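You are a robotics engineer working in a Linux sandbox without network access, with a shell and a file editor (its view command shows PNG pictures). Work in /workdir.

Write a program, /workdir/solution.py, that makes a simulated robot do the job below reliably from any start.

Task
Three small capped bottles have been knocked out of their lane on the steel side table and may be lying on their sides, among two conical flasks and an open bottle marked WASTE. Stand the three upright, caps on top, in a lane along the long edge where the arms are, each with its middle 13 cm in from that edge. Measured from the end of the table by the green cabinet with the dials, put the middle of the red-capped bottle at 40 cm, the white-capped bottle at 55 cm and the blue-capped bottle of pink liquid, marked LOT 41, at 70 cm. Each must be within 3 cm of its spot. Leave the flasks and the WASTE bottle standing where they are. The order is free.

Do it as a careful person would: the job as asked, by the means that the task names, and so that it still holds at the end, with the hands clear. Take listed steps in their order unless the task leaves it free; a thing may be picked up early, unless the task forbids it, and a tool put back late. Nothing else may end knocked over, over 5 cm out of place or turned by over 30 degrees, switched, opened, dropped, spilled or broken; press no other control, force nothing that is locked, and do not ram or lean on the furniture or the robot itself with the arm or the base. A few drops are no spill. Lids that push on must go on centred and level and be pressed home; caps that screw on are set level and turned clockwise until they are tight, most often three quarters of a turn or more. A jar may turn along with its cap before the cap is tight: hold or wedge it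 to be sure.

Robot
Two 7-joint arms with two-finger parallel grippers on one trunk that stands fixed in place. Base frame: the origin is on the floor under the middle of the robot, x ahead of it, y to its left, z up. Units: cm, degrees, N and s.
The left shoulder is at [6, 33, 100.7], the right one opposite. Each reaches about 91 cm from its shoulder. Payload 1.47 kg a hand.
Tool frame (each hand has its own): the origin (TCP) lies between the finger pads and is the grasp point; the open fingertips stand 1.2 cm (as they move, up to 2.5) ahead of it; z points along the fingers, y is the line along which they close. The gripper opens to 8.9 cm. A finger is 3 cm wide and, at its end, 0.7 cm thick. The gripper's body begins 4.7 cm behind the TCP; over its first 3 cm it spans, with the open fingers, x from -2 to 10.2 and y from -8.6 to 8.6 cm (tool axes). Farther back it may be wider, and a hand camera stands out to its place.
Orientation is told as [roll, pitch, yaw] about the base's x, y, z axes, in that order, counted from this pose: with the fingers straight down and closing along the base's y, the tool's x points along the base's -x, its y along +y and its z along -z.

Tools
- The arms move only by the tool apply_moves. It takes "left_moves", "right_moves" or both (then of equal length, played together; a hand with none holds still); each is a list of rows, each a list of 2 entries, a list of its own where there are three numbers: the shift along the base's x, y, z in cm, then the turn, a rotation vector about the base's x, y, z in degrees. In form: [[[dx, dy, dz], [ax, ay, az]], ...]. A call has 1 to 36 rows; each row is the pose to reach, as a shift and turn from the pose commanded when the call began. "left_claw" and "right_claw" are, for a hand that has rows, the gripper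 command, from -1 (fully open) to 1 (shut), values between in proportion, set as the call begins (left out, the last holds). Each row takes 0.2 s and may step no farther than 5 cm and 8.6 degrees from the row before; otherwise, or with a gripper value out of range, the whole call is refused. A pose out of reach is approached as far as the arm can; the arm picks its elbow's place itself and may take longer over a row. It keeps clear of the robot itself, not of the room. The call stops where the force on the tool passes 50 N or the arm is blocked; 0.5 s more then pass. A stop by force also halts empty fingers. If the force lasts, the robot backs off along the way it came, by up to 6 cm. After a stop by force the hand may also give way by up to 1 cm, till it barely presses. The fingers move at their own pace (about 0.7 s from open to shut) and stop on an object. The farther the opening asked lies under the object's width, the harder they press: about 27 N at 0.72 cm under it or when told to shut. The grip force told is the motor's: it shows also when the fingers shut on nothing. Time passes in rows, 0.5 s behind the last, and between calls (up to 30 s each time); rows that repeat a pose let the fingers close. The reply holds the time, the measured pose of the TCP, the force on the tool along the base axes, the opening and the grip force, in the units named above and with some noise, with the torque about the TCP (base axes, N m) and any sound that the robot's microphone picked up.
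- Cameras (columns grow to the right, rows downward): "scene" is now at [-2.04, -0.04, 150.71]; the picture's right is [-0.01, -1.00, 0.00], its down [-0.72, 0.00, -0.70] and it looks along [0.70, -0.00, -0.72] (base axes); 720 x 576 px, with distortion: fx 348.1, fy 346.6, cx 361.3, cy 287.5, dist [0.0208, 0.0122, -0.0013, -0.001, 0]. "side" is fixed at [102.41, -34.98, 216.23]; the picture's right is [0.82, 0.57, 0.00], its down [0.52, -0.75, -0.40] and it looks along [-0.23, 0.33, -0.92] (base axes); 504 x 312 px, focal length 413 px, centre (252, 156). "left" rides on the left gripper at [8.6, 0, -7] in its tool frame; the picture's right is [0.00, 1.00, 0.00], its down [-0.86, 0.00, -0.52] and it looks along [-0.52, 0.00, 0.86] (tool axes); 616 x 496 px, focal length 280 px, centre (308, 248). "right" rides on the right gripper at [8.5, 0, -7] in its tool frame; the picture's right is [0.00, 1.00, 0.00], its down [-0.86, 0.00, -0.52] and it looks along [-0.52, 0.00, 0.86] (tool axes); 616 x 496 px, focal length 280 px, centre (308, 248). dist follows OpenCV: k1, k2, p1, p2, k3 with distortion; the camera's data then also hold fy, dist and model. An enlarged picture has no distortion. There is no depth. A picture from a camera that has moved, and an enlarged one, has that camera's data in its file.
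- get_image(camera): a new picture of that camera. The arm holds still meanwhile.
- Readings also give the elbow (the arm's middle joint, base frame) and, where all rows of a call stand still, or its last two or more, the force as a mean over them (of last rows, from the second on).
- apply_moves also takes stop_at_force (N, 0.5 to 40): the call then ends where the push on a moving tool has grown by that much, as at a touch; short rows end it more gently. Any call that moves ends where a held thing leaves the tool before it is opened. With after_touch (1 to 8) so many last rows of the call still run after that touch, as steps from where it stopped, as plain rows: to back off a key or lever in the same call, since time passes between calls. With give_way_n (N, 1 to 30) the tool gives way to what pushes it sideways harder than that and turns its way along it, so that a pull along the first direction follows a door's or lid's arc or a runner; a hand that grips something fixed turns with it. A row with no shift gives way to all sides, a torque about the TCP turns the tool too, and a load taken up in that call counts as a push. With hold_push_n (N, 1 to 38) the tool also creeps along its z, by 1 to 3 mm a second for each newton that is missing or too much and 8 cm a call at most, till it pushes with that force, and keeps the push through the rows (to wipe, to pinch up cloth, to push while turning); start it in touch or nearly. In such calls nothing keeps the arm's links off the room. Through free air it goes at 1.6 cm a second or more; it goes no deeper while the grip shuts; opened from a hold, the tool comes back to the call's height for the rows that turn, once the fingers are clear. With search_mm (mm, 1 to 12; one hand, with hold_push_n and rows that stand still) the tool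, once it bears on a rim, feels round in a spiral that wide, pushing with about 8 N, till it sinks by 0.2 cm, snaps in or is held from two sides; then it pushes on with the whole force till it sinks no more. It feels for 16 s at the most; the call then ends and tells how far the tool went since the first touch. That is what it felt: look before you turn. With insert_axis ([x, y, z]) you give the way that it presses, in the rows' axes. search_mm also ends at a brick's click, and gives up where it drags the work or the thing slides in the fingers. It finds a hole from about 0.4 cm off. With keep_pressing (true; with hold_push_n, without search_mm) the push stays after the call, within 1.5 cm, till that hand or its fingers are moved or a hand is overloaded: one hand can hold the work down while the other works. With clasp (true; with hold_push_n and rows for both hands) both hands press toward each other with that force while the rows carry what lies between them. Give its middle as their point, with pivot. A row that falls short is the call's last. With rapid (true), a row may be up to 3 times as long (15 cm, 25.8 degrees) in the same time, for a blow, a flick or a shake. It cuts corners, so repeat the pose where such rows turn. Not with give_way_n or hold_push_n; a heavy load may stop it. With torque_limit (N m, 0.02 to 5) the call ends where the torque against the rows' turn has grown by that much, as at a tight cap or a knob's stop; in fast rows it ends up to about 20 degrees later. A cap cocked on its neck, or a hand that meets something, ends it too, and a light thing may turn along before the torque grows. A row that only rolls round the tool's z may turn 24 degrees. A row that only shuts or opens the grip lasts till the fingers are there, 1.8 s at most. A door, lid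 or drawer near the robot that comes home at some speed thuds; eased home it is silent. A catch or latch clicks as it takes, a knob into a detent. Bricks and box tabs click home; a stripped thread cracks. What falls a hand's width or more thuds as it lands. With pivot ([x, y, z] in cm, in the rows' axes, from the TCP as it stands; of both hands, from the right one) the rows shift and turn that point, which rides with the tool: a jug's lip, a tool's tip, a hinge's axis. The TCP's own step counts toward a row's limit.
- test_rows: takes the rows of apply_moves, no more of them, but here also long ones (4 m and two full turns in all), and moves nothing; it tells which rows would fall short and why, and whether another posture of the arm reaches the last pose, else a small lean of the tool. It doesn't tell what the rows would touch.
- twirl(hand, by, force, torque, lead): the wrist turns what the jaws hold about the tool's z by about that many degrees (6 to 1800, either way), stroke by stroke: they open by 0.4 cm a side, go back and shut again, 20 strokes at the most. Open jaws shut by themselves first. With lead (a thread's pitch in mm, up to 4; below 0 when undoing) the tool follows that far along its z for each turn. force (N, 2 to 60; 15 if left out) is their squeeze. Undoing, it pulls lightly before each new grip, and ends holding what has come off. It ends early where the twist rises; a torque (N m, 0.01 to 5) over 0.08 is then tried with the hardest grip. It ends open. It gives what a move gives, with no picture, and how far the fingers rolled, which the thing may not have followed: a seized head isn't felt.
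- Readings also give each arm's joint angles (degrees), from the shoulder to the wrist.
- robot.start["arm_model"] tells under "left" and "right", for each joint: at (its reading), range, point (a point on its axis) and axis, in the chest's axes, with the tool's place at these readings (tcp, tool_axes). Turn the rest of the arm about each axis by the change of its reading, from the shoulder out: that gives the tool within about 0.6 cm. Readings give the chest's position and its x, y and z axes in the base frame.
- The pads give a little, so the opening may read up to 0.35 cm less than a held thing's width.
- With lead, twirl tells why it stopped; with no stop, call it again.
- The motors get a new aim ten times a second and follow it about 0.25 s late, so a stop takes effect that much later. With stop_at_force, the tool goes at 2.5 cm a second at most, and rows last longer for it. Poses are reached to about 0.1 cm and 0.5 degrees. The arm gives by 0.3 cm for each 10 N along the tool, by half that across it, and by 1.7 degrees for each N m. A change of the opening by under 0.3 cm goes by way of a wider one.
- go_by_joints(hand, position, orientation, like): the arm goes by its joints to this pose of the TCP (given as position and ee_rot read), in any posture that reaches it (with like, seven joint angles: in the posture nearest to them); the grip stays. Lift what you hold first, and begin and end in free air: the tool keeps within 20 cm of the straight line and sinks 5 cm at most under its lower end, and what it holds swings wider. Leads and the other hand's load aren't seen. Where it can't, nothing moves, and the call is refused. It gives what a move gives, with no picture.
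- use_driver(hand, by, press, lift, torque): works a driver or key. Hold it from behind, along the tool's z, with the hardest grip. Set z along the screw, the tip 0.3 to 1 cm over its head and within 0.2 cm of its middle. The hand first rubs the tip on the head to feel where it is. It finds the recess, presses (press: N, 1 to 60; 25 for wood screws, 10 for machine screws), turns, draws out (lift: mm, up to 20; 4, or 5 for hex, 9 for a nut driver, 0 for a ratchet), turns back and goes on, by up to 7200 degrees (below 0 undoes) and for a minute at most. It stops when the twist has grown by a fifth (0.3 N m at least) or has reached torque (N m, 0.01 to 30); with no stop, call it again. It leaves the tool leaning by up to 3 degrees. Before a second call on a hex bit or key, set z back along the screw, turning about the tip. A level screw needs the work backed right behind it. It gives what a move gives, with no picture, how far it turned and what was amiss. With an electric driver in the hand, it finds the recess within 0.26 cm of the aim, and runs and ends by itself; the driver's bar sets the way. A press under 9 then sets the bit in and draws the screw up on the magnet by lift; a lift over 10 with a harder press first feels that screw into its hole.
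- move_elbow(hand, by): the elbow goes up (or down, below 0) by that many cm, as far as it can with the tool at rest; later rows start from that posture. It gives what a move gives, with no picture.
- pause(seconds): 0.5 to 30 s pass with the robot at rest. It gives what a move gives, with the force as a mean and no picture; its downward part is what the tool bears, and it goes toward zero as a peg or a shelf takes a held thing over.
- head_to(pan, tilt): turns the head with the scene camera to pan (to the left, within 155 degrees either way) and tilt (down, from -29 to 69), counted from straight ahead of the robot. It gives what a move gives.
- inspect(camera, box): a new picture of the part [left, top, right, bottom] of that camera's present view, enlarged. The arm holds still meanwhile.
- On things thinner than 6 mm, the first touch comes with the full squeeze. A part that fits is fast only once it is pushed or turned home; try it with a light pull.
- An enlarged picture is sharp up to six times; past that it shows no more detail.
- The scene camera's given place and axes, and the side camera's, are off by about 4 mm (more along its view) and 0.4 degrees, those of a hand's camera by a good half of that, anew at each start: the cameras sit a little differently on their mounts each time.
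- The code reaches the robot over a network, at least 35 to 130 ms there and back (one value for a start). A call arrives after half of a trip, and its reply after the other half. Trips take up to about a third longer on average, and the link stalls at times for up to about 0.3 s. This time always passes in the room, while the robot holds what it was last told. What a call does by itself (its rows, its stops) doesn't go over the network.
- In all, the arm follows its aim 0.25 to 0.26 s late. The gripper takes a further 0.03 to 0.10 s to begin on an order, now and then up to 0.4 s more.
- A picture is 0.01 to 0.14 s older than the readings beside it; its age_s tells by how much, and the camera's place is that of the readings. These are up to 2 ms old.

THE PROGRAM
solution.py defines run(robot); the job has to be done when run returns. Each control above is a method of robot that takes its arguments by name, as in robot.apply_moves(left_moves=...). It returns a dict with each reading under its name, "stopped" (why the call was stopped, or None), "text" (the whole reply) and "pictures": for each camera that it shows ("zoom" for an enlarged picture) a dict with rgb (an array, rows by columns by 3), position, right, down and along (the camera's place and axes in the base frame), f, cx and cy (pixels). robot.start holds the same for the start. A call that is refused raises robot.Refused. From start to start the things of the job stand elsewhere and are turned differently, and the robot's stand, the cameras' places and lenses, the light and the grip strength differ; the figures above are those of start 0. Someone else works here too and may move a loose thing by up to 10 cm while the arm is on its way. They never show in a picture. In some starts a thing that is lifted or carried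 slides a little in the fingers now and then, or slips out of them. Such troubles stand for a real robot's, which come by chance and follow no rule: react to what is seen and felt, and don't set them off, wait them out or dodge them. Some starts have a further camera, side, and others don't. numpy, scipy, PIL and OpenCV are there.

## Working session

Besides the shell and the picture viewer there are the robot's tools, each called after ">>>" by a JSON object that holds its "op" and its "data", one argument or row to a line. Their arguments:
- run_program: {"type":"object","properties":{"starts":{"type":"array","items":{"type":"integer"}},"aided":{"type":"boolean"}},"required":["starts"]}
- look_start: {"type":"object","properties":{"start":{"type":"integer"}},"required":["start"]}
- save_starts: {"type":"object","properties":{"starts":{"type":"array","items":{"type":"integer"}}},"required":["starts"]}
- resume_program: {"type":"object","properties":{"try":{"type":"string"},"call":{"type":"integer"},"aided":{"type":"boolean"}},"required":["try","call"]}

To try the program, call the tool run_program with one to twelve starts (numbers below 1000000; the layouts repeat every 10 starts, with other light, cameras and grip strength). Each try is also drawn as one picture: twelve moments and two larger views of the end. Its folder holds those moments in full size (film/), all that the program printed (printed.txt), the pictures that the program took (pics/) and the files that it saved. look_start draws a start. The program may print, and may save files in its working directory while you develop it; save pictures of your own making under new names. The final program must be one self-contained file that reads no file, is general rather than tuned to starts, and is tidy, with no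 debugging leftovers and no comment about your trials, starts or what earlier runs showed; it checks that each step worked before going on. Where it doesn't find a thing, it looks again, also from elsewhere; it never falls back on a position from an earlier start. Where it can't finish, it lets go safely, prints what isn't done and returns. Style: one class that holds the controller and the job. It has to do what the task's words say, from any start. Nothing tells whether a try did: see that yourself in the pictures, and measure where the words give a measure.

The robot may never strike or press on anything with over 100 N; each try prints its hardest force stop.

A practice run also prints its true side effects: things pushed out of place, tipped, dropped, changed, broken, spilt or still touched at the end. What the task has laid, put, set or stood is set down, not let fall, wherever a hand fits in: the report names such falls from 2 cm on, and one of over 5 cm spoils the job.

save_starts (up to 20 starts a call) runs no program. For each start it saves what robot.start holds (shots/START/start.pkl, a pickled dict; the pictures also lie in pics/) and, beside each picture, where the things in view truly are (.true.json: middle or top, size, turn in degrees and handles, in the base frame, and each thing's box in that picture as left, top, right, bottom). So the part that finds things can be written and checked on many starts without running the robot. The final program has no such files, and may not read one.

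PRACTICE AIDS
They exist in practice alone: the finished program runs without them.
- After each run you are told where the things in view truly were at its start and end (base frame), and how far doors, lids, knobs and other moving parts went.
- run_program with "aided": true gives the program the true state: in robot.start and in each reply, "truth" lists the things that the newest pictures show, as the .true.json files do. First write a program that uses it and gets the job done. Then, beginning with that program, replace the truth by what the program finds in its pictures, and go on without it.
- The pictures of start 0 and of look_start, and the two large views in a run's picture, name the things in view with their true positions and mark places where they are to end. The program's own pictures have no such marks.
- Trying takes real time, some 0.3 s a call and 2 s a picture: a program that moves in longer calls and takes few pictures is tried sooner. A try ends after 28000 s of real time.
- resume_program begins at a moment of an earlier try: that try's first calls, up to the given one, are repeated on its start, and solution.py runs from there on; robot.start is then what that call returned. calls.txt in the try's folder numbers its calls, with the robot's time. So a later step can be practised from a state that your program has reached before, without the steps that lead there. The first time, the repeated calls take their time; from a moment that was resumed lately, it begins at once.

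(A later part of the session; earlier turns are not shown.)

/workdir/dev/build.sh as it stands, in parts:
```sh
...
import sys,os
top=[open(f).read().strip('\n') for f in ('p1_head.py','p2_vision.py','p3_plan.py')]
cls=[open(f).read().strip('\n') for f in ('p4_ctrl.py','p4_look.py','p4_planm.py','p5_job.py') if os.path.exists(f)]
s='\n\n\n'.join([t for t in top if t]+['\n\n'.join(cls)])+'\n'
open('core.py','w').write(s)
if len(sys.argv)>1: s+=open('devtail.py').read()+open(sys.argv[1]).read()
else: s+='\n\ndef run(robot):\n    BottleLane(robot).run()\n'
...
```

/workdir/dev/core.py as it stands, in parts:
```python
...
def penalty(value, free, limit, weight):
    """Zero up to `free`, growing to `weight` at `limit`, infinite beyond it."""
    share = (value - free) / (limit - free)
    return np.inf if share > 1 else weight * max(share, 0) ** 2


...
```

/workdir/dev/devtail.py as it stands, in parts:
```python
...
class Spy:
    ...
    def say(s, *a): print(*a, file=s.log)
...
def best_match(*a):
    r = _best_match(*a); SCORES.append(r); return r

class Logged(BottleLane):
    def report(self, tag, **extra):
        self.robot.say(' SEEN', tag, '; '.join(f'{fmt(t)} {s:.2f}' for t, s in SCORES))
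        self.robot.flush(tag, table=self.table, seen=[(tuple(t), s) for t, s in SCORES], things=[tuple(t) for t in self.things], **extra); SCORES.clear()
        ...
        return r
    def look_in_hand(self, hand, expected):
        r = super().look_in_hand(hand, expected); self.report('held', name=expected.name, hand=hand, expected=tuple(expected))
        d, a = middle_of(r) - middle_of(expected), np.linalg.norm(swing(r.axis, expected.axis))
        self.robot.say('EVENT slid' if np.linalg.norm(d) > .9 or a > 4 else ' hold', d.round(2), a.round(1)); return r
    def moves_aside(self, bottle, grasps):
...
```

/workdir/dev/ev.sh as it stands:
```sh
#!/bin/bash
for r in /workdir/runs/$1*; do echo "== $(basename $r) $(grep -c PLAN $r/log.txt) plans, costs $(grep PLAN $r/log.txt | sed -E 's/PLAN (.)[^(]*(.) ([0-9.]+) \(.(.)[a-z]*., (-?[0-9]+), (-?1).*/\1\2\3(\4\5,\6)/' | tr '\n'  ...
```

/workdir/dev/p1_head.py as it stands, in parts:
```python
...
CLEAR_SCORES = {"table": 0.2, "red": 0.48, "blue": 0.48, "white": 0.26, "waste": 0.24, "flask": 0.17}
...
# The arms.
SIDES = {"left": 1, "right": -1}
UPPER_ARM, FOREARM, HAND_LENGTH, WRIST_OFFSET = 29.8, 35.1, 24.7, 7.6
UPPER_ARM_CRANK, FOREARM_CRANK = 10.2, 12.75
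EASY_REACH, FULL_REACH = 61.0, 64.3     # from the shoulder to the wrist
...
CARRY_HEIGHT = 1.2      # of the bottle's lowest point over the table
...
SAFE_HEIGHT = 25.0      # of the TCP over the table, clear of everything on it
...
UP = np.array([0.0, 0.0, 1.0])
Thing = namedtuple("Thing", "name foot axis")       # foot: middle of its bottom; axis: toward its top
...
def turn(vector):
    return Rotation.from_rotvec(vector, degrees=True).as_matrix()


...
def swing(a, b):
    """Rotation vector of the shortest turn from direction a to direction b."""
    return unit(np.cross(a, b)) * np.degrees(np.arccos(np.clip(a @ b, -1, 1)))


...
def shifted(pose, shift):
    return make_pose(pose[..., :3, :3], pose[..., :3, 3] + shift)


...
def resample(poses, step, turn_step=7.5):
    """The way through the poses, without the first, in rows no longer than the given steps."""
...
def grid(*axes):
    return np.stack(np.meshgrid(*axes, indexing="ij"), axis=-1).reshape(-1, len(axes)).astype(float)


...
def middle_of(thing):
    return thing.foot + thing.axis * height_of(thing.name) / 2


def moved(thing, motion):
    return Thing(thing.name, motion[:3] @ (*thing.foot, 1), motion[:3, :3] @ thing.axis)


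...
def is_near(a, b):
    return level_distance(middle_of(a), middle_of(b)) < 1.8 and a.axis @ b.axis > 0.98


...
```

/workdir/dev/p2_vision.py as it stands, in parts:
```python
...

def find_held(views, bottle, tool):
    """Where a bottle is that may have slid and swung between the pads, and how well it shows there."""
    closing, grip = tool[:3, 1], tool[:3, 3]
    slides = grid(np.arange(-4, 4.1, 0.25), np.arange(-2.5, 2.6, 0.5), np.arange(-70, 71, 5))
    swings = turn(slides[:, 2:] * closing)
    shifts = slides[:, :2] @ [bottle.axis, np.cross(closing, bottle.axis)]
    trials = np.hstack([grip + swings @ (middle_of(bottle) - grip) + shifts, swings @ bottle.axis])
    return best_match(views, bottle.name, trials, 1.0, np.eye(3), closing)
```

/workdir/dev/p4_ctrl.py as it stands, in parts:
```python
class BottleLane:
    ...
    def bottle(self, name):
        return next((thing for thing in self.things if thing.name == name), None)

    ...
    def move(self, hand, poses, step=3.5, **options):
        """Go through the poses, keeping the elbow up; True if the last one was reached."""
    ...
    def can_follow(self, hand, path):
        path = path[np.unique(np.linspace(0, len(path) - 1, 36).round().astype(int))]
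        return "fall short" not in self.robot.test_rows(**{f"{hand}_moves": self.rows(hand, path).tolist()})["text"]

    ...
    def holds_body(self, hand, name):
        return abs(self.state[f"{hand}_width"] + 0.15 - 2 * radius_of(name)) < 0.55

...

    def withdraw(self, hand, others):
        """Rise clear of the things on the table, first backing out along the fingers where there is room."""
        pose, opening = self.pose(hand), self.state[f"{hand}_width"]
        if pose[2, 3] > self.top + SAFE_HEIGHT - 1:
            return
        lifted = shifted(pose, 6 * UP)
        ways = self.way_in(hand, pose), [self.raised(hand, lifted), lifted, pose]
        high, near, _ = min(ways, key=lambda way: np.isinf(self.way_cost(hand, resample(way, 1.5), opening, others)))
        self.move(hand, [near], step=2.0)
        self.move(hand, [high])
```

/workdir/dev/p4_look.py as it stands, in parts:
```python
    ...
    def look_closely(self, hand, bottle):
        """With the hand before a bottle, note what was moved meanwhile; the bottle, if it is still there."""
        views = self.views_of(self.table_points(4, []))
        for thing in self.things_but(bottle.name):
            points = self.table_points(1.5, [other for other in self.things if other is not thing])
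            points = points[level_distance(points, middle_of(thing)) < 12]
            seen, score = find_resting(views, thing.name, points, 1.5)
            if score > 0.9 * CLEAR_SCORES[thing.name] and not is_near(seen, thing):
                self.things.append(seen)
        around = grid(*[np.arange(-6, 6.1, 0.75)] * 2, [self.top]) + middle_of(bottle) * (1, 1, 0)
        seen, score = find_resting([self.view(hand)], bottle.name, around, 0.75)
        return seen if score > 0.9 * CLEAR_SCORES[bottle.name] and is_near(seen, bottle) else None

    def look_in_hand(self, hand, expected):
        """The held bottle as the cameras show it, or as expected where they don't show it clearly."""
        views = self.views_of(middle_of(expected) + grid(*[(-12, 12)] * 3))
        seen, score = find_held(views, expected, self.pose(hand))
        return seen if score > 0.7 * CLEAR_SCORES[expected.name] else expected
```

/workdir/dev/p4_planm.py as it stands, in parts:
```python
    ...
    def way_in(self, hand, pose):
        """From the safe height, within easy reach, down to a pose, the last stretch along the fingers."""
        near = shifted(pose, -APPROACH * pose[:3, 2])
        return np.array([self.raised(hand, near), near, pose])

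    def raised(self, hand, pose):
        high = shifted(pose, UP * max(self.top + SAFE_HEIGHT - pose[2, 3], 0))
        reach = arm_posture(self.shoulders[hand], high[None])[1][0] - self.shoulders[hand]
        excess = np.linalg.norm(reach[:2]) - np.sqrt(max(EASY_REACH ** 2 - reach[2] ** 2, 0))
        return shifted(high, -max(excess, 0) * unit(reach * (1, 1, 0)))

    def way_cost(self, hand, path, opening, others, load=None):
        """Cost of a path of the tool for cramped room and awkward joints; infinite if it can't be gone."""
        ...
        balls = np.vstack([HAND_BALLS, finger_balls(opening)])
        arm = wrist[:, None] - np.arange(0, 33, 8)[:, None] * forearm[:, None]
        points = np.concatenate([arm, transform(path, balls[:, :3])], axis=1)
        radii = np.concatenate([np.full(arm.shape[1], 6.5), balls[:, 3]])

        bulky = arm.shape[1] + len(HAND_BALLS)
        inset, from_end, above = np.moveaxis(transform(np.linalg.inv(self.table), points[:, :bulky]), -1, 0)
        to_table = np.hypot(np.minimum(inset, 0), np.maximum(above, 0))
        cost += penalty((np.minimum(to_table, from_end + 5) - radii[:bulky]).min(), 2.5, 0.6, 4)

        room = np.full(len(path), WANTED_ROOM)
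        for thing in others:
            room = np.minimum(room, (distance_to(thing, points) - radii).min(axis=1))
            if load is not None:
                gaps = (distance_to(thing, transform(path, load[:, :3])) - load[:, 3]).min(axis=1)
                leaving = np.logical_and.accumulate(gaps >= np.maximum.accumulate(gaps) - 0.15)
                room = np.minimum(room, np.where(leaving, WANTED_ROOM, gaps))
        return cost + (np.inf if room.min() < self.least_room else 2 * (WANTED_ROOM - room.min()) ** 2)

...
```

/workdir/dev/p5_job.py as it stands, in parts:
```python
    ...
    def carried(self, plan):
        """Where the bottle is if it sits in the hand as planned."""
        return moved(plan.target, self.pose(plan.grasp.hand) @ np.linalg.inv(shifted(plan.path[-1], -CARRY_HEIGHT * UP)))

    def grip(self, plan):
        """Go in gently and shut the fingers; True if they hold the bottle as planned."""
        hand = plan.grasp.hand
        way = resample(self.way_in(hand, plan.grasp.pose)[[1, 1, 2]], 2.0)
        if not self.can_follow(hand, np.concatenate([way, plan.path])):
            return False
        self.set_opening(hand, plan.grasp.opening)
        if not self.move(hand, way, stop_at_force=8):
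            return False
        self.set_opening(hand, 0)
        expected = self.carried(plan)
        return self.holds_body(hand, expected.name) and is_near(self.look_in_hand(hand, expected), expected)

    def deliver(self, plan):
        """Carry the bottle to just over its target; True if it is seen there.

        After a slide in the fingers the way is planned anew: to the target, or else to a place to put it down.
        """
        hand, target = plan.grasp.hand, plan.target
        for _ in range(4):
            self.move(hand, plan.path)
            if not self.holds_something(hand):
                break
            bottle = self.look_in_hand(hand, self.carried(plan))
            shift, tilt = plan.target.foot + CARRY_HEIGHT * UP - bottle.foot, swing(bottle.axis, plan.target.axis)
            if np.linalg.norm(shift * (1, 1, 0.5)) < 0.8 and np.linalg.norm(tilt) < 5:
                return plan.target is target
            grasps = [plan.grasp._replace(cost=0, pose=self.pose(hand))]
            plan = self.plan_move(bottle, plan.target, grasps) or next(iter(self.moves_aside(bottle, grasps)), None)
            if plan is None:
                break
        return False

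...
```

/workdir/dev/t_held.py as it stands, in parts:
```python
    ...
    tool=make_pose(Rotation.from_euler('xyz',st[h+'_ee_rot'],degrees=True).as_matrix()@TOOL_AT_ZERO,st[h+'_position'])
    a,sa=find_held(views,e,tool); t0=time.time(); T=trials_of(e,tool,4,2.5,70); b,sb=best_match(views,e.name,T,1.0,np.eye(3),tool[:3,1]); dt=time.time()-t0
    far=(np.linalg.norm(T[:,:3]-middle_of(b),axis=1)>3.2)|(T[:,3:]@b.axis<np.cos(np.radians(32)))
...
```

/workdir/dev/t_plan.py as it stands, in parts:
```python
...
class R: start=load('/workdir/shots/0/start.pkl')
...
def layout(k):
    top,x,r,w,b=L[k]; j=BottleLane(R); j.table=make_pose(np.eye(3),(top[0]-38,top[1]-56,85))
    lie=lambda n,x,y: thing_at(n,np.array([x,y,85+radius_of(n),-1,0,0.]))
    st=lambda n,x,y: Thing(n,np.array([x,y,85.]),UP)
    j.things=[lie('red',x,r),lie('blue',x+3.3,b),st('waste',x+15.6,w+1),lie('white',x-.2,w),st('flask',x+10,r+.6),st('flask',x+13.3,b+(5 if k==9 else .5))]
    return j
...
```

```bash
cd /workdir/dev && python3 - <<'PY'
def sub(f,a,b,n=1):
    s=open(f).read(); assert s.count(a)==n,(f,a,s.count(a)); open(f,'w').write(s.replace(a,b))
def between(f,a,b,new):
    s=open(f).read(); i=s.index(a); j=s.index(b,i) if b else len(s); open(f,'w').write(s[:i]+new+s[j:])
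between('p2_vision.py','def find_held',None,'''def find_held(views, bottle, tool, lifted):
    """Where a bottle is between the pads, and how well it shows there. Once lifted, it may have sunk and swung."""
    closing, grip = tool[:3, 1], tool[:3, 3]
    heights, angles = (np.arange(-4, 3.1, 0.25), np.arange(-70, 71, 5)) if lifted else ([0], [0])
    slides = grid(np.arange(-3.5, 3.6, 0.5), heights, angles)
    swings = turn(slides[:, 2:] * closing)
    shifts = slides[:, :2] @ [np.cross(closing, UP), UP]
    trials = np.hstack([grip + swings @ (middle_of(bottle) - grip) + shifts, swings @ bottle.axis])
    return best_match(views, bottle.name, trials, 1.0, np.eye(3), closing if lifted else UP)
''')
sub('p4_look.py','score > 0.9 * CLEAR_SCORES[bottle.name] and is_near','score > 0.7 * CLEAR_SCORES[bottle.name] and is_near')
sub('p4_look.py','def look_in_hand(self, hand, expected):','def look_in_hand(self, hand, expected, lifted):')
sub('p4_look.py','''find_held(views, expected, self.pose(hand))
        return seen if score > 0.7 * CLEAR''','''find_held(views, expected, self.pose(hand), lifted)
        return seen if score > 0.55 * CLEAR''')
sub('p5_job.py','''        expected = self.carried(plan)
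        return self.holds_body(hand, expected.name) and is_near(self.look_in_hand(hand, expected), expected)
''','''        bottle = self.carried(plan)
        return self.holds_body(hand, bottle.name) and is_near(bottle, self.look_in_hand(hand, bottle, lifted=False))
''')
sub('p5_job.py','self.look_in_hand(hand, self.carried(plan))','self.look_in_hand(hand, self.carried(plan), lifted=True)')
sub('p5_job.py','''        return moved(plan.target, self.pose(plan.grasp.hand) @ np.linalg.inv(shifted(plan.path[-1], -CARRY_HEIGHT * UP)))
''','''        at_target = shifted(plan.path[-1], -CARRY_HEIGHT * UP)
        return moved(plan.target, self.pose(plan.grasp.hand) @ np.linalg.inv(at_target))
''')
sub('p4_planm.py','''        cost += penalty((np.minimum(to_table, from_end + 5) - radii[:bulky]).min(), 2.5, 0.6, 4)
''','''        cost += penalty((np.minimum(to_table, from_end + 5) - radii[:bulky]).min(), 2.5, 0.6, 4)
        to_other_hand = np.linalg.norm(points - self.state[f"{OTHER_HAND[hand]}_position"], axis=-1)
        cost += penalty((to_other_hand - radii).min(), 13, 8, 4)
''')
sub('p1_head.py','''SIDES = {"left": 1, "right": -1}
''','''SIDES = {"left": 1, "right": -1}
OTHER_HAND = {"left": "right", "right": "left"}
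''')
between('p4_ctrl.py','    def withdraw',None,'''    def withdraw(self, hand, others):
        """Rise clear of the things on the table, first backing out along the fingers where there is room."""
        def hindrances(way):
            path = resample(way[::-1], 1.5)
            return not self.can_follow(hand, path), np.isinf(self.way_cost(hand, path, opening, others))

        pose, opening = self.pose(hand), self.state[f"{hand}_width"]
        if pose[2, 3] > self.top + SAFE_HEIGHT - 1:
            return
        lifted = shifted(pose, 6 * UP)
        ways = self.way_in(hand, pose), [self.raised(hand, lifted), lifted, pose]
        for high, near, _ in sorted(ways, key=hindrances):
            if self.move(hand, [near], step=2.0) and self.move(hand, [high]):
                return
''')
sub('devtail.py','''    def look_in_hand(self, hand, expected):
        r = super().look_in_hand(hand, expected); self.report('held',''','''    def look_in_hand(self, hand, expected, lifted):
        r = super().look_in_hand(hand, expected, lifted); self.report('held' if lifted else 'grip',''')
sub('devtail.py',"self.robot.say('EVENT slid' if","self.robot.say(('EVENT slid' if lifted else 'EVENT off') if")
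sub('t_plan.py',"    lie=lambda","    j.state=dict(R.start,left_position=[46,31,115.7],right_position=[46,-31,115.7])\n    lie=lambda")
s=open('t_held.py').read()
i=s.index('    a,sa=find_held')
s=s[:i]+'''    n=int(f[-12:-9]); lifted=not ('016' in f and glob.glob(f[:-12]+f'{n-1:03d}_near.pkl'))
    b,sb=find_held(views,e,tool,lifted); a,sa=g['seen'][-1]; a=Thing(*a)
    d=lambda x,y:f"{np.linalg.norm(middle_of(x)-middle_of(y)):.1f}/{np.linalg.norm(swing(x.axis,y.axis)):.0f}"
    tr=[Thing(*t) for t in g['true'] if t[0]==e.name]
    bad=np.linalg.norm(middle_of(a)-middle_of(b))>.9 or a.axis@b.axis<.996 or sb<.75*CLEAR_SCORES[e.name]
    print(f[14:-9],e.name[0],lifted,f'old {d(a,e)} {sa:.2f} new {d(b,e)} {sb:.2f}','vs true',d(tr[0],b) if tr else '-','DIFF' if bad else '')
'''
open('t_held.py','w').write(s)
PY
./build.sh run_logged.py; export OMP_NUM_THREADS=1; (python3 t_held.py 0 > /tmp/m1.txt & python3 t_held.py 1 > /tmp/m2.txt; wait); cat /tmp/m1.txt /tmp/m2.txt | wc -l; grep -h DIFF /tmp/m1.txt /tmp/m2.txt | sort;  (python3 t_plan.py 0 > /tmp/m1.txt & python3 t_plan.py 1 > /tmp/m2.txt; wait); grep -h "^[0-9]" /tmp/m1.txt /tmp/m2.txt
```

```text
971 core.py
188
014_start2122/g008 w True old 0.1/1 0.17 new 0.6/4 0.17 vs true - DIFF
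015_start3002/g006 w True old 0.2/1 0.21 new 0.4/0 0.19 vs true 0.2/0 DIFF
015_start3002/g019 w True old 0.4/1 0.19 new 0.4/1 0.19 vs true 0.3/1 DIFF
015_start3009/g014 r True old 0.2/1 0.36 new 0.3/0 0.36 vs true 0.4/0 DIFF
016_start1617/g026 r False old 0.9/5 0.44 new 1.2/1 0.40 vs true 0.6/0 DIFF
016_start1617/g027 r True old 1.9/10 0.35 new 1.9/10 0.34 vs true 0.4/1 DIFF
016_start1617/g028 r True old 0.2/2 0.32 new 0.1/1 0.31 vs true 0.4/1 DIFF
016_start2122/g016 w True old 0.3/1 0.19 new 0.4/2 0.19 vs true 0.6/2 DIFF
016_start3001/g007 r False old 4.1/15 0.40 new 3.6/8 0.40 vs true 0.1/0 DIFF
016_start3005/g006 b False old 3.8/9 0.41 new 3.9/9 0.41 vs true 0.5/0 DIFF
016_start3005/g009 b False old 1.4/50 0.28 new 3.0/0 0.28 vs true 0.3/1 DIFF
016_start3005/g014 b True old 0.4/1 0.28 new 0.9/2 0.29 vs true 0.3/1 DIFF
016_start3005/g017 w False old 0.2/0 0.18 new 0.6/1 0.19 vs true 0.4/0 DIFF
016_start3103/g012 w True old 0.7/6 0.12 new 0.9/5 0.11 vs true 0.4/4 DIFF
016_start3103/g015 r False old 3.2/37 0.49 new 0.8/2 0.44 vs true 0.2/2 DIFF
016_start3106/g006 b False old 2.2/33 0.39 new 2.5/1 0.40 vs true 0.5/6 DIFF
0 (True, ['r4.0', 'w1.1', 'b1.9']) 20
2 (True, ['b1.9', 'w1.2', 'r3.4']) 21
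4 (True, ['b2.0', 'w2.6', 'r8.3']) 21
6 (True, ['b1.8', 'w2.1', 'r6.2']) 22
8 (True, ['b1.9', 'w2.0', 'r5.5']) 22
1 (True, ['r1.5', 'w1.8', 'b6.3']) 21
3 (True, ['b2.0', 'w1.3', 'r2.0']) 20
5 (True, ['b3.0', 'w3.7', 'r8.4']) 17
7 (True, ['b3.0', 'w3.0', 'r6.3']) 23
9 (True, ['b2.6', 'w2.5', 'r4.0']) 21
```

>>> {"op": "run_program", "data": {
  "starts": [41230,52341,63452,74563,85674,96785,107896,118907,129018,130129,241234,352345]
}}

```text
start 41230: the program ran to its end; ended at 149 s after 90 calls; force stops 0; side effects: none; picture: runs/017_start41230/film.png
truly, at the start (base frame, cm): pure water bottle middle [62.9, -1.6, 88.1], turned 91.0 degrees; side table top top [85.0, 0.0, 85.0], turned 180.0 degrees; sample bottle middle [66.4, 16.5, 87.8], turned 90.0 degrees; standard bottle middle [63.1, -17.6, 87.8], turned 90.0 degrees; bottle cap middle [58.1, -17.6, 87.8], turned 90.0 degrees; bottle cap middle [61.4, 16.5, 87.8], turned 90.0 degrees; bottle cap middle [57.1, -1.6, 88.1], turned 91.0 degrees
truly, at the end (base frame, cm): pure water bottle middle [60.1, -0.7, 91.4], turned -119.0 degrees; side table top top [85.0, 0.0, 85.0], turned 180.0 degrees; sample bottle middle [60.2, 14.2, 90.6], turned -115.0 degrees; standard bottle middle [60.3, -16.5, 90.6], turned 71.0 degrees; bottle cap middle [60.3, -16.5, 95.7], turned 71.0 degrees; bottle cap middle [60.2, 14.2, 95.7], turned -115.0 degrees; bottle cap middle [60.1, -0.7, 97.2], turned -119.0 degrees; conical flask middle [72.9, -17.0, 92.2], turned 180.0 degrees; conical flask middle [76.2, 17.0, 92.2], turned 179.0 degrees

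start 52341: the program ran to its end; ended at 150 s after 90 calls; force stops 0; side effects: none; picture: runs/017_start52341/film.png
truly, at the start (base frame, cm): pure water bottle middle [70.3, 11.6, 88.1], turned 91.0 degrees; side table top top [85.0, 5.0, 85.0], turned 180.0 degrees; sample bottle middle [73.8, 28.6, 87.8], turned 90.0 degrees; standard bottle middle [70.5, -4.8, 87.8], turned 90.0 degrees; bottle cap middle [65.5, -4.8, 87.8], turned 90.0 degrees
truly, at the end (base frame, cm): pure water bottle middle [60.1, 3.6, 91.4], turned -109.0 degrees; side table top top [85.0, 5.0, 85.0], turned 180.0 degrees; sample bottle middle [59.9, 18.8, 90.6], turned -124.0 degrees; standard bottle middle [59.9, -10.5, 90.6], turned 91.0 degrees; bottle cap middle [59.9, 18.8, 95.7], turned -124.0 degrees; bottle cap middle [59.9, -10.5, 95.7], turned 91.0 degrees; bottle cap middle [60.1, 3.6, 97.2], turned -109.0 degrees

start 63452: the program ran to its end; ended at 142 s after 91 calls; force stops 0; side effects: none; picture: runs/017_start63452/film.png
truly, at the start (base frame, cm): pure water bottle middle [63.5, -1.5, 88.1], turned 91.0 degrees; side table top top [85.0, 0.0, 85.0], turned 180.0 degrees; sample bottle middle [67.0, 16.5, 87.8], turned 90.0 degrees; standard bottle middle [63.7, -17.6, 87.8], turned 90.0 degrees; bottle cap middle [58.7, -17.6, 87.8], turned 90.0 degrees
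truly, at the end (base frame, cm): pure water bottle middle [60.1, -1.0, 91.4], turned 21.0 degrees; side table top top [85.0, 0.0, 85.0], turned 180.0 degrees; sample bottle middle [60.2, 14.1, 90.6], turned -114.0 degrees; standard bottle middle [60.0, -16.0, 90.6], turned 27.0 degrees; bottle cap middle [60.0, -16.0, 95.7], turned 27.0 degrees; bottle cap middle [60.2, 14.1, 95.7], turned -114.0 degrees; bottle cap middle [60.1, -1.0, 97.2], turned 21.0 degrees; conical flask middle [73.5, -17.0, 92.2], turned 180.0 degrees; conical flask middle [76.8, 17.0, 92.2], turned 180.0 degrees

start 74563: the program ran to its end; ended at 138 s after 90 calls; force stops 0; side effects: none; picture: runs/017_start74563/film.png
truly, at the start (base frame, cm): pure water bottle middle [66.9, -1.2, 88.1], turned 91.0 degrees; side table top top [85.0, 0.0, 85.0], turned 180.0 degrees; sample bottle middle [70.3, 16.6, 87.8], turned 90.0 degrees; standard bottle middle [67.1, -17.6, 87.8], turned 90.0 degrees
truly, at the end (base frame, cm): pure water bottle middle [60.2, -1.1, 91.4], turned -127.0 degrees; side table top top [85.0, 0.0, 85.0], turned 180.0 degrees; sample bottle middle [60.1, 13.7, 90.6], turned -115.0 degrees; standard bottle middle [60.2, -16.3, 90.6], turned 85.0 degrees; bottle cap middle [60.2, -16.3, 95.7], turned 85.0 degrees; bottle cap middle [60.1, 13.7, 95.7], turned -115.0 degrees; bottle cap middle [60.2, -1.1, 97.2], turned -127.0 degrees; conical flask middle [77.0, -17.0, 92.2], turned -180.0 degrees

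start 85674: the program ran to its end; ended at 139 s after 90 calls; force stops 0; side effects: none; picture: runs/017_start85674/film.png
truly, at the start (base frame, cm): pure water bottle middle [70.3, -13.8, 88.1], turned 91.0 degrees; side table top top [85.0, 0.0, 85.0], turned 180.0 degrees; sample bottle middle [73.8, 2.1, 87.7], turned 88.0 degrees; standard bottle middle [70.5, -31.8, 87.8], turned 90.0 degrees
truly, at the end (base frame, cm): pure water bottle middle [60.0, -1.0, 91.4], turned 95.0 degrees; side table top top [85.0, 0.0, 85.0], turned 180.0 degrees; sample bottle middle [60.1, 13.9, 90.6], turned -105.0 degrees; standard bottle middle [60.1, -16.1, 90.6], turned 67.0 degrees; bottle cap middle [60.1, -16.1, 95.7], turned 67.0 degrees; bottle cap middle [60.1, 13.9, 95.7], turned -105.0 degrees; bottle cap middle [60.0, -1.0, 97.2], turned 95.0 degrees; conical flask middle [80.5, -31.2, 92.2], turned -180.0 degrees

start 96785: the program ran to its end; ended at 149 s after 93 calls; force stops 0; side effects: none; picture: runs/017_start96785/film.png
truly, at the start (base frame, cm): pure water bottle middle [75.3, -14.0, 88.1], turned 91.0 degrees; side table top top [90.0, 5.0, 85.0], turned 180.0 degrees; sample bottle middle [78.8, 3.7, 87.7], turned 88.0 degrees; standard bottle middle [75.5, -30.2, 87.8], turned 90.0 degrees
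truly, at the end (base frame, cm): pure water bottle middle [65.0, 4.2, 91.4], turned 45.0 degrees; side table top top [90.0, 5.0, 85.0], turned 180.0 degrees; sample bottle middle [65.0, 18.5, 90.6], turned -104.0 degrees; standard bottle middle [65.1, -10.6, 90.6], turned 67.0 degrees; bottle cap middle [65.0, 18.5, 95.7], turned -104.0 degrees; bottle cap middle [65.1, -10.6, 95.7], turned 67.0 degrees; bottle cap middle [65.0, 4.2, 97.2], turned 45.0 degrees

start 107896: the program ran to its end; ended at 143 s after 91 calls; force stops 0; side effects: none; picture: runs/017_start107896/film.png
truly, at the start (base frame, cm): pure water bottle middle [70.3, -12.2, 88.1], turned 91.0 degrees; side table top top [85.0, -5.0, 85.0], turned -180.0 degrees; sample bottle middle [73.7, 4.6, 87.8], turned 90.0 degrees; standard bottle middle [70.5, -29.1, 87.8], turned 91.0 degrees
truly, at the end (base frame, cm): pure water bottle middle [60.1, -5.8, 91.4], turned 91.0 degrees; side table top top [85.0, -5.0, 85.0], turned -180.0 degrees; sample bottle middle [60.1, 9.1, 90.6], turned -116.0 degrees; standard bottle middle [60.3, -21.0, 90.6], turned 85.0 degrees; bottle cap middle [60.3, -21.0, 95.7], turned 85.0 degrees; bottle cap middle [60.1, 9.1, 95.7], turned -116.0 degrees; bottle cap middle [60.1, -5.8, 97.2], turned 91.0 degrees; conical flask middle [80.5, -29.2, 92.2], turned -179.0 degrees

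start 118907: the program ran to its end; ended at 154 s after 96 calls; force stops 0; side effects: none; picture: runs/017_start118907/film.png
truly, at the start (base frame, cm): pure water bottle middle [75.3, -8.7, 88.1], turned 91.0 degrees; side table top top [90.0, 5.0, 85.0], turned -180.0 degrees; sample bottle middle [78.8, 7.6, 87.8], turned 90.0 degrees; standard bottle middle [75.5, -26.7, 87.8], turned 90.0 degrees
truly, at the end (base frame, cm): pure water bottle middle [65.2, 4.0, 91.4], turned 68.0 degrees; side table top top [90.0, 5.0, 85.0], turned -180.0 degrees; sample bottle middle [65.1, 18.7, 90.6], turned -100.0 degrees; standard bottle middle [64.9, -10.9, 90.6], turned 81.0 degrees; bottle cap middle [65.1, 18.7, 95.7], turned -100.0 degrees; bottle cap middle [64.9, -10.9, 95.7], turned 81.0 degrees; bottle cap middle [65.2, 4.0, 97.2], turned 68.0 degrees

start 129018: the program ran to its end; ended at 147 s after 91 calls; force stops 0; side effects: none; picture: runs/017_start129018/film.png
truly, at the start (base frame, cm): pure water bottle middle [70.3, -9.6, 88.1], turned 91.0 degrees; side table top top [85.0, 0.0, 85.0], turned -180.0 degrees; sample bottle middle [73.8, 6.9, 87.7], turned 88.0 degrees; standard bottle middle [70.5, -27.1, 87.8], turned 90.0 degrees
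truly, at the end (base frame, cm): pure water bottle middle [60.1, -1.2, 91.4], turned 92.0 degrees; side table top top [85.0, 0.0, 85.0], turned -180.0 degrees; sample bottle middle [60.1, 14.0, 90.6], turned -119.0 degrees; standard bottle middle [60.2, -16.2, 90.6], turned 97.0 degrees; bottle cap middle [60.2, -16.2, 95.7], turned 97.0 degrees; bottle cap middle [60.1, 14.0, 95.7], turned -119.0 degrees; bottle cap middle [60.1, -1.2, 97.2], turned 92.0 degrees; conical flask middle [80.5, -26.5, 92.2], turned -179.0 degrees

start 130129: the program ran to its end; ended at 147 s after 97 calls; force stops 0; side effects: none; picture: runs/017_start130129/film.png
truly, at the start (base frame, cm): pure water bottle middle [75.3, -5.3, 88.1], turned 91.0 degrees; side table top top [90.0, 0.0, 85.0], turned 180.0 degrees; sample bottle middle [78.8, 8.3, 87.8], turned 90.0 degrees; standard bottle middle [75.5, -21.3, 87.8], turned 90.0 degrees
truly, at the end (base frame, cm): pure water bottle middle [65.0, -1.5, 91.4], turned 17.0 degrees; side table top top [90.0, 0.0, 85.0], turned 180.0 degrees; sample bottle middle [65.2, 13.9, 90.6], turned 165.0 degrees; standard bottle middle [65.2, -16.1, 90.6], turned 72.0 degrees; bottle cap middle [65.2, -16.1, 95.7], turned 72.0 degrees; bottle cap middle [65.2, 13.9, 95.7], turned 165.0 degrees; bottle cap middle [65.0, -1.5, 97.2], turned 17.0 degrees

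start 241234: the program ran to its end; ended at 140 s after 90 calls; force stops 0; side effects: none; picture: runs/017_start241234/film.png
truly, at the start (base frame, cm): pure water bottle middle [70.3, -13.8, 88.1], turned 91.0 degrees; side table top top [85.0, 0.0, 85.0], turned 180.0 degrees; sample bottle middle [73.8, 2.1, 87.7], turned 88.0 degrees; standard bottle middle [70.5, -31.8, 87.8], turned 90.0 degrees
truly, at the end (base frame, cm): pure water bottle middle [60.2, -1.2, 91.4], turned 79.0 degrees; side table top top [85.0, 0.0, 85.0], turned 180.0 degrees; sample bottle middle [60.2, 14.1, 90.6], turned -104.0 degrees; standard bottle middle [60.2, -16.2, 90.6], turned 66.0 degrees; bottle cap middle [60.2, -16.2, 95.7], turned 66.0 degrees; bottle cap middle [60.2, 14.1, 95.7], turned -104.0 degrees; bottle cap middle [60.2, -1.2, 97.2], turned 79.0 degrees; conical flask middle [80.6, -31.3, 92.2], turned -179.0 degrees

start 352345: the program ran to its end; ended at 141 s after 93 calls; force stops 0; side effects: none; picture: runs/017_start352345/film.png
truly, at the start (base frame, cm): pure water bottle middle [75.3, -14.0, 88.1], turned 91.0 degrees; sample bottle middle [78.8, 3.7, 87.7], turned 88.0 degrees; standard bottle middle [75.5, -30.2, 87.8], turned 90.0 degrees
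truly, at the end (base frame, cm): pure water bottle middle [64.9, 3.8, 91.4], turned 44.0 degrees; sample bottle middle [65.0, 18.8, 90.6], turned -105.0 degrees; standard bottle middle [65.0, -11.1, 90.6], turned 66.0 degrees; bottle cap middle [65.0, 18.8, 95.7], turned -105.0 degrees; bottle cap middle [65.0, -11.1, 95.7], turned 66.0 degrees; bottle cap middle [64.9, 3.8, 97.2], turned 44.0 degrees
```

```bash
cd /workdir/dev && ./ev.sh 017
```

```text
== 017_start107896 3 plans, costs b^1.8(l25,1) w^2.3(r25,1) r^9.5(r25,1)  touches 3 heads 1 elbows 0
== 017_start118907 3 plans, costs b^2.7(l25,1) w^3.2(r25,1) r^7.6(r25,1)  touches 3 heads 1 elbows 0
EVENT slid [ 0.06  1.32 -0.61] 1.1
== 017_start129018 3 plans, costs b^1.9(l25,1) w^2.1(r25,1) r^7.1(r25,1)  touches 3 heads 1 elbows 0
== 017_start130129 3 plans, costs b^2.5(l25,1) w^2.6(r25,1) r^5.2(r25,1)  touches 3 heads 1 elbows 0
EVENT slid [ 0.7   1.45 -1.52] 3.1
== 017_start241234 3 plans, costs b^2.0(l25,1) w^2.7(r25,1) r^9.6(r25,1)  touches 3 heads 1 elbows 0
== 017_start352345 3 plans, costs b^2.9(l25,1) w^3.8(r25,1) r^10.1(r25,1)  touches 3 heads 1 elbows 0
== 017_start41230 3 plans, costs r^4.6(r25,1) w^1.1(l25,1) b^2.0(l25,1)  touches 3 heads 1 elbows 0
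== 017_start52341 3 plans, costs r^1.5(r25,1) w^1.9(l25,1) b^5.6(l25,1)  touches 3 heads 1 elbows 0
== 017_start63452 3 plans, costs b^1.9(l25,1) w^1.2(r25,1) r^4.6(r25,1)  touches 3 heads 1 elbows 0
== 017_start74563 3 plans, costs w^1.3(l25,1) r^2.5(r25,1) b^2.0(l25,1)  touches 3 heads 1 elbows 0
== 017_start85674 3 plans, costs b^2.0(l25,1) w^2.7(r25,1) r^9.6(r25,1)  touches 3 heads 1 elbows 0
== 017_start96785 3 plans, costs b^3.0(l25,1) w^3.8(r25,1) r^9.4(r25,1)  touches 3 heads 1 elbows 0
```

View /workdir/runs/017_start352345/film.png

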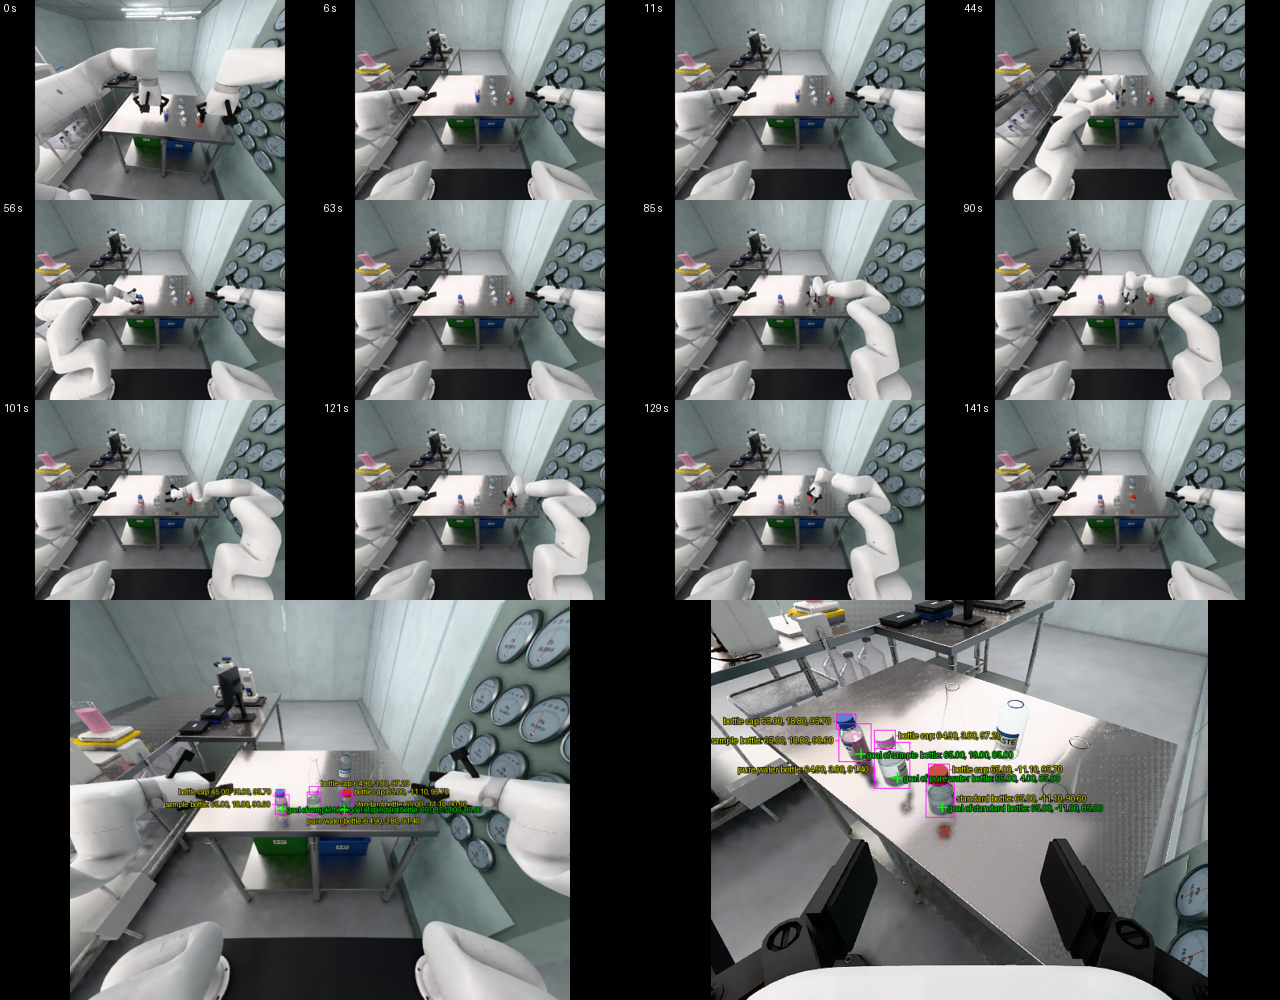

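```bash
cd /workdir/runs && python3 - <<'PY'
import re,glob,collections,numpy as np
S=collections.defaultdict(list)
for f in glob.glob('01[4-7]*/log.txt'):
    for l in open(f):
        if l.startswith(' SEEN'):
            tag=l.split()[1]; m=re.findall(r'(red|blue|white|waste|flask)\[[^;]* (-?\d\.\d\d)(?:;|$)',l.strip())
            if tag=='near': m=m[-1:]
            for n,s in m: S[tag,n].append((float(s),f[:-8]))
for k in sorted(S):
    v=sorted(S[k]); print(k,len(v),'median',v[len(v)//2][0],'lowest',v[:3])
PY
```

```text
('grip', 'blue') 12 median 0.5 lowest [(0.48, '017_start118907'), (0.5, '017_start130129'), (0.5, '017_start241234')]
('grip', 'red') 12 median 0.51 lowest [(0.48, '017_start130129'), (0.48, '017_start52341'), (0.49, '017_start118907')]
('grip', 'white') 12 median 0.2 lowest [(0.18, '017_start241234'), (0.19, '017_start130129'), (0.19, '017_start85674')]
('held', 'blue') 64 median 0.67 lowest [(0.28, '016_start3005'), (0.28, '016_start3005'), (0.39, '016_start3106')]
('held', 'red') 59 median 0.66 lowest [(0.32, '016_start1617'), (0.35, '016_start1617'), (0.36, '015_start3009')]
('held', 'white') 61 median 0.31 lowest [(0.12, '016_start3103'), (0.17, '014_start2122'), (0.18, '016_start3005')]
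('near', 'blue') 58 median 0.71 lowest [(0.59, '015_start3001'), (0.64, '017_start352345'), (0.66, '016_start3106')]
('near', 'red') 48 median 0.69 lowest [(0.63, '015_start3000'), (0.64, '014_start1718'), (0.64, '017_start352345')]
('near', 'white') 52 median 0.4 lowest [(0.21, '015_start3001'), (0.3, '014_start2122'), (0.32, '015_start3001')]
('survey', 'blue') 208 median 0.67 lowest [(0.51, '016_start2122'), (0.51, '016_start2122'), (0.61, '015_start3004')]
('survey', 'flask') 416 median 0.33 lowest [(0.22, '014_start1617'), (0.22, '016_start1617'), (0.24, '014_start1617')]
('survey', 'red') 208 median 0.64 lowest [(0.53, '015_start3004'), (0.54, '015_start3004'), (0.54, '015_start3004')]
('survey', 'waste') 208 median 0.38 lowest [(0.28, '015_start3001'), (0.29, '014_start1617'), (0.29, '015_start3001')]
('survey', 'white') 208 median 0.37 lowest [(0.27, '015_start3001'), (0.27, '015_start3001'), (0.27, '015_start3001')]
```

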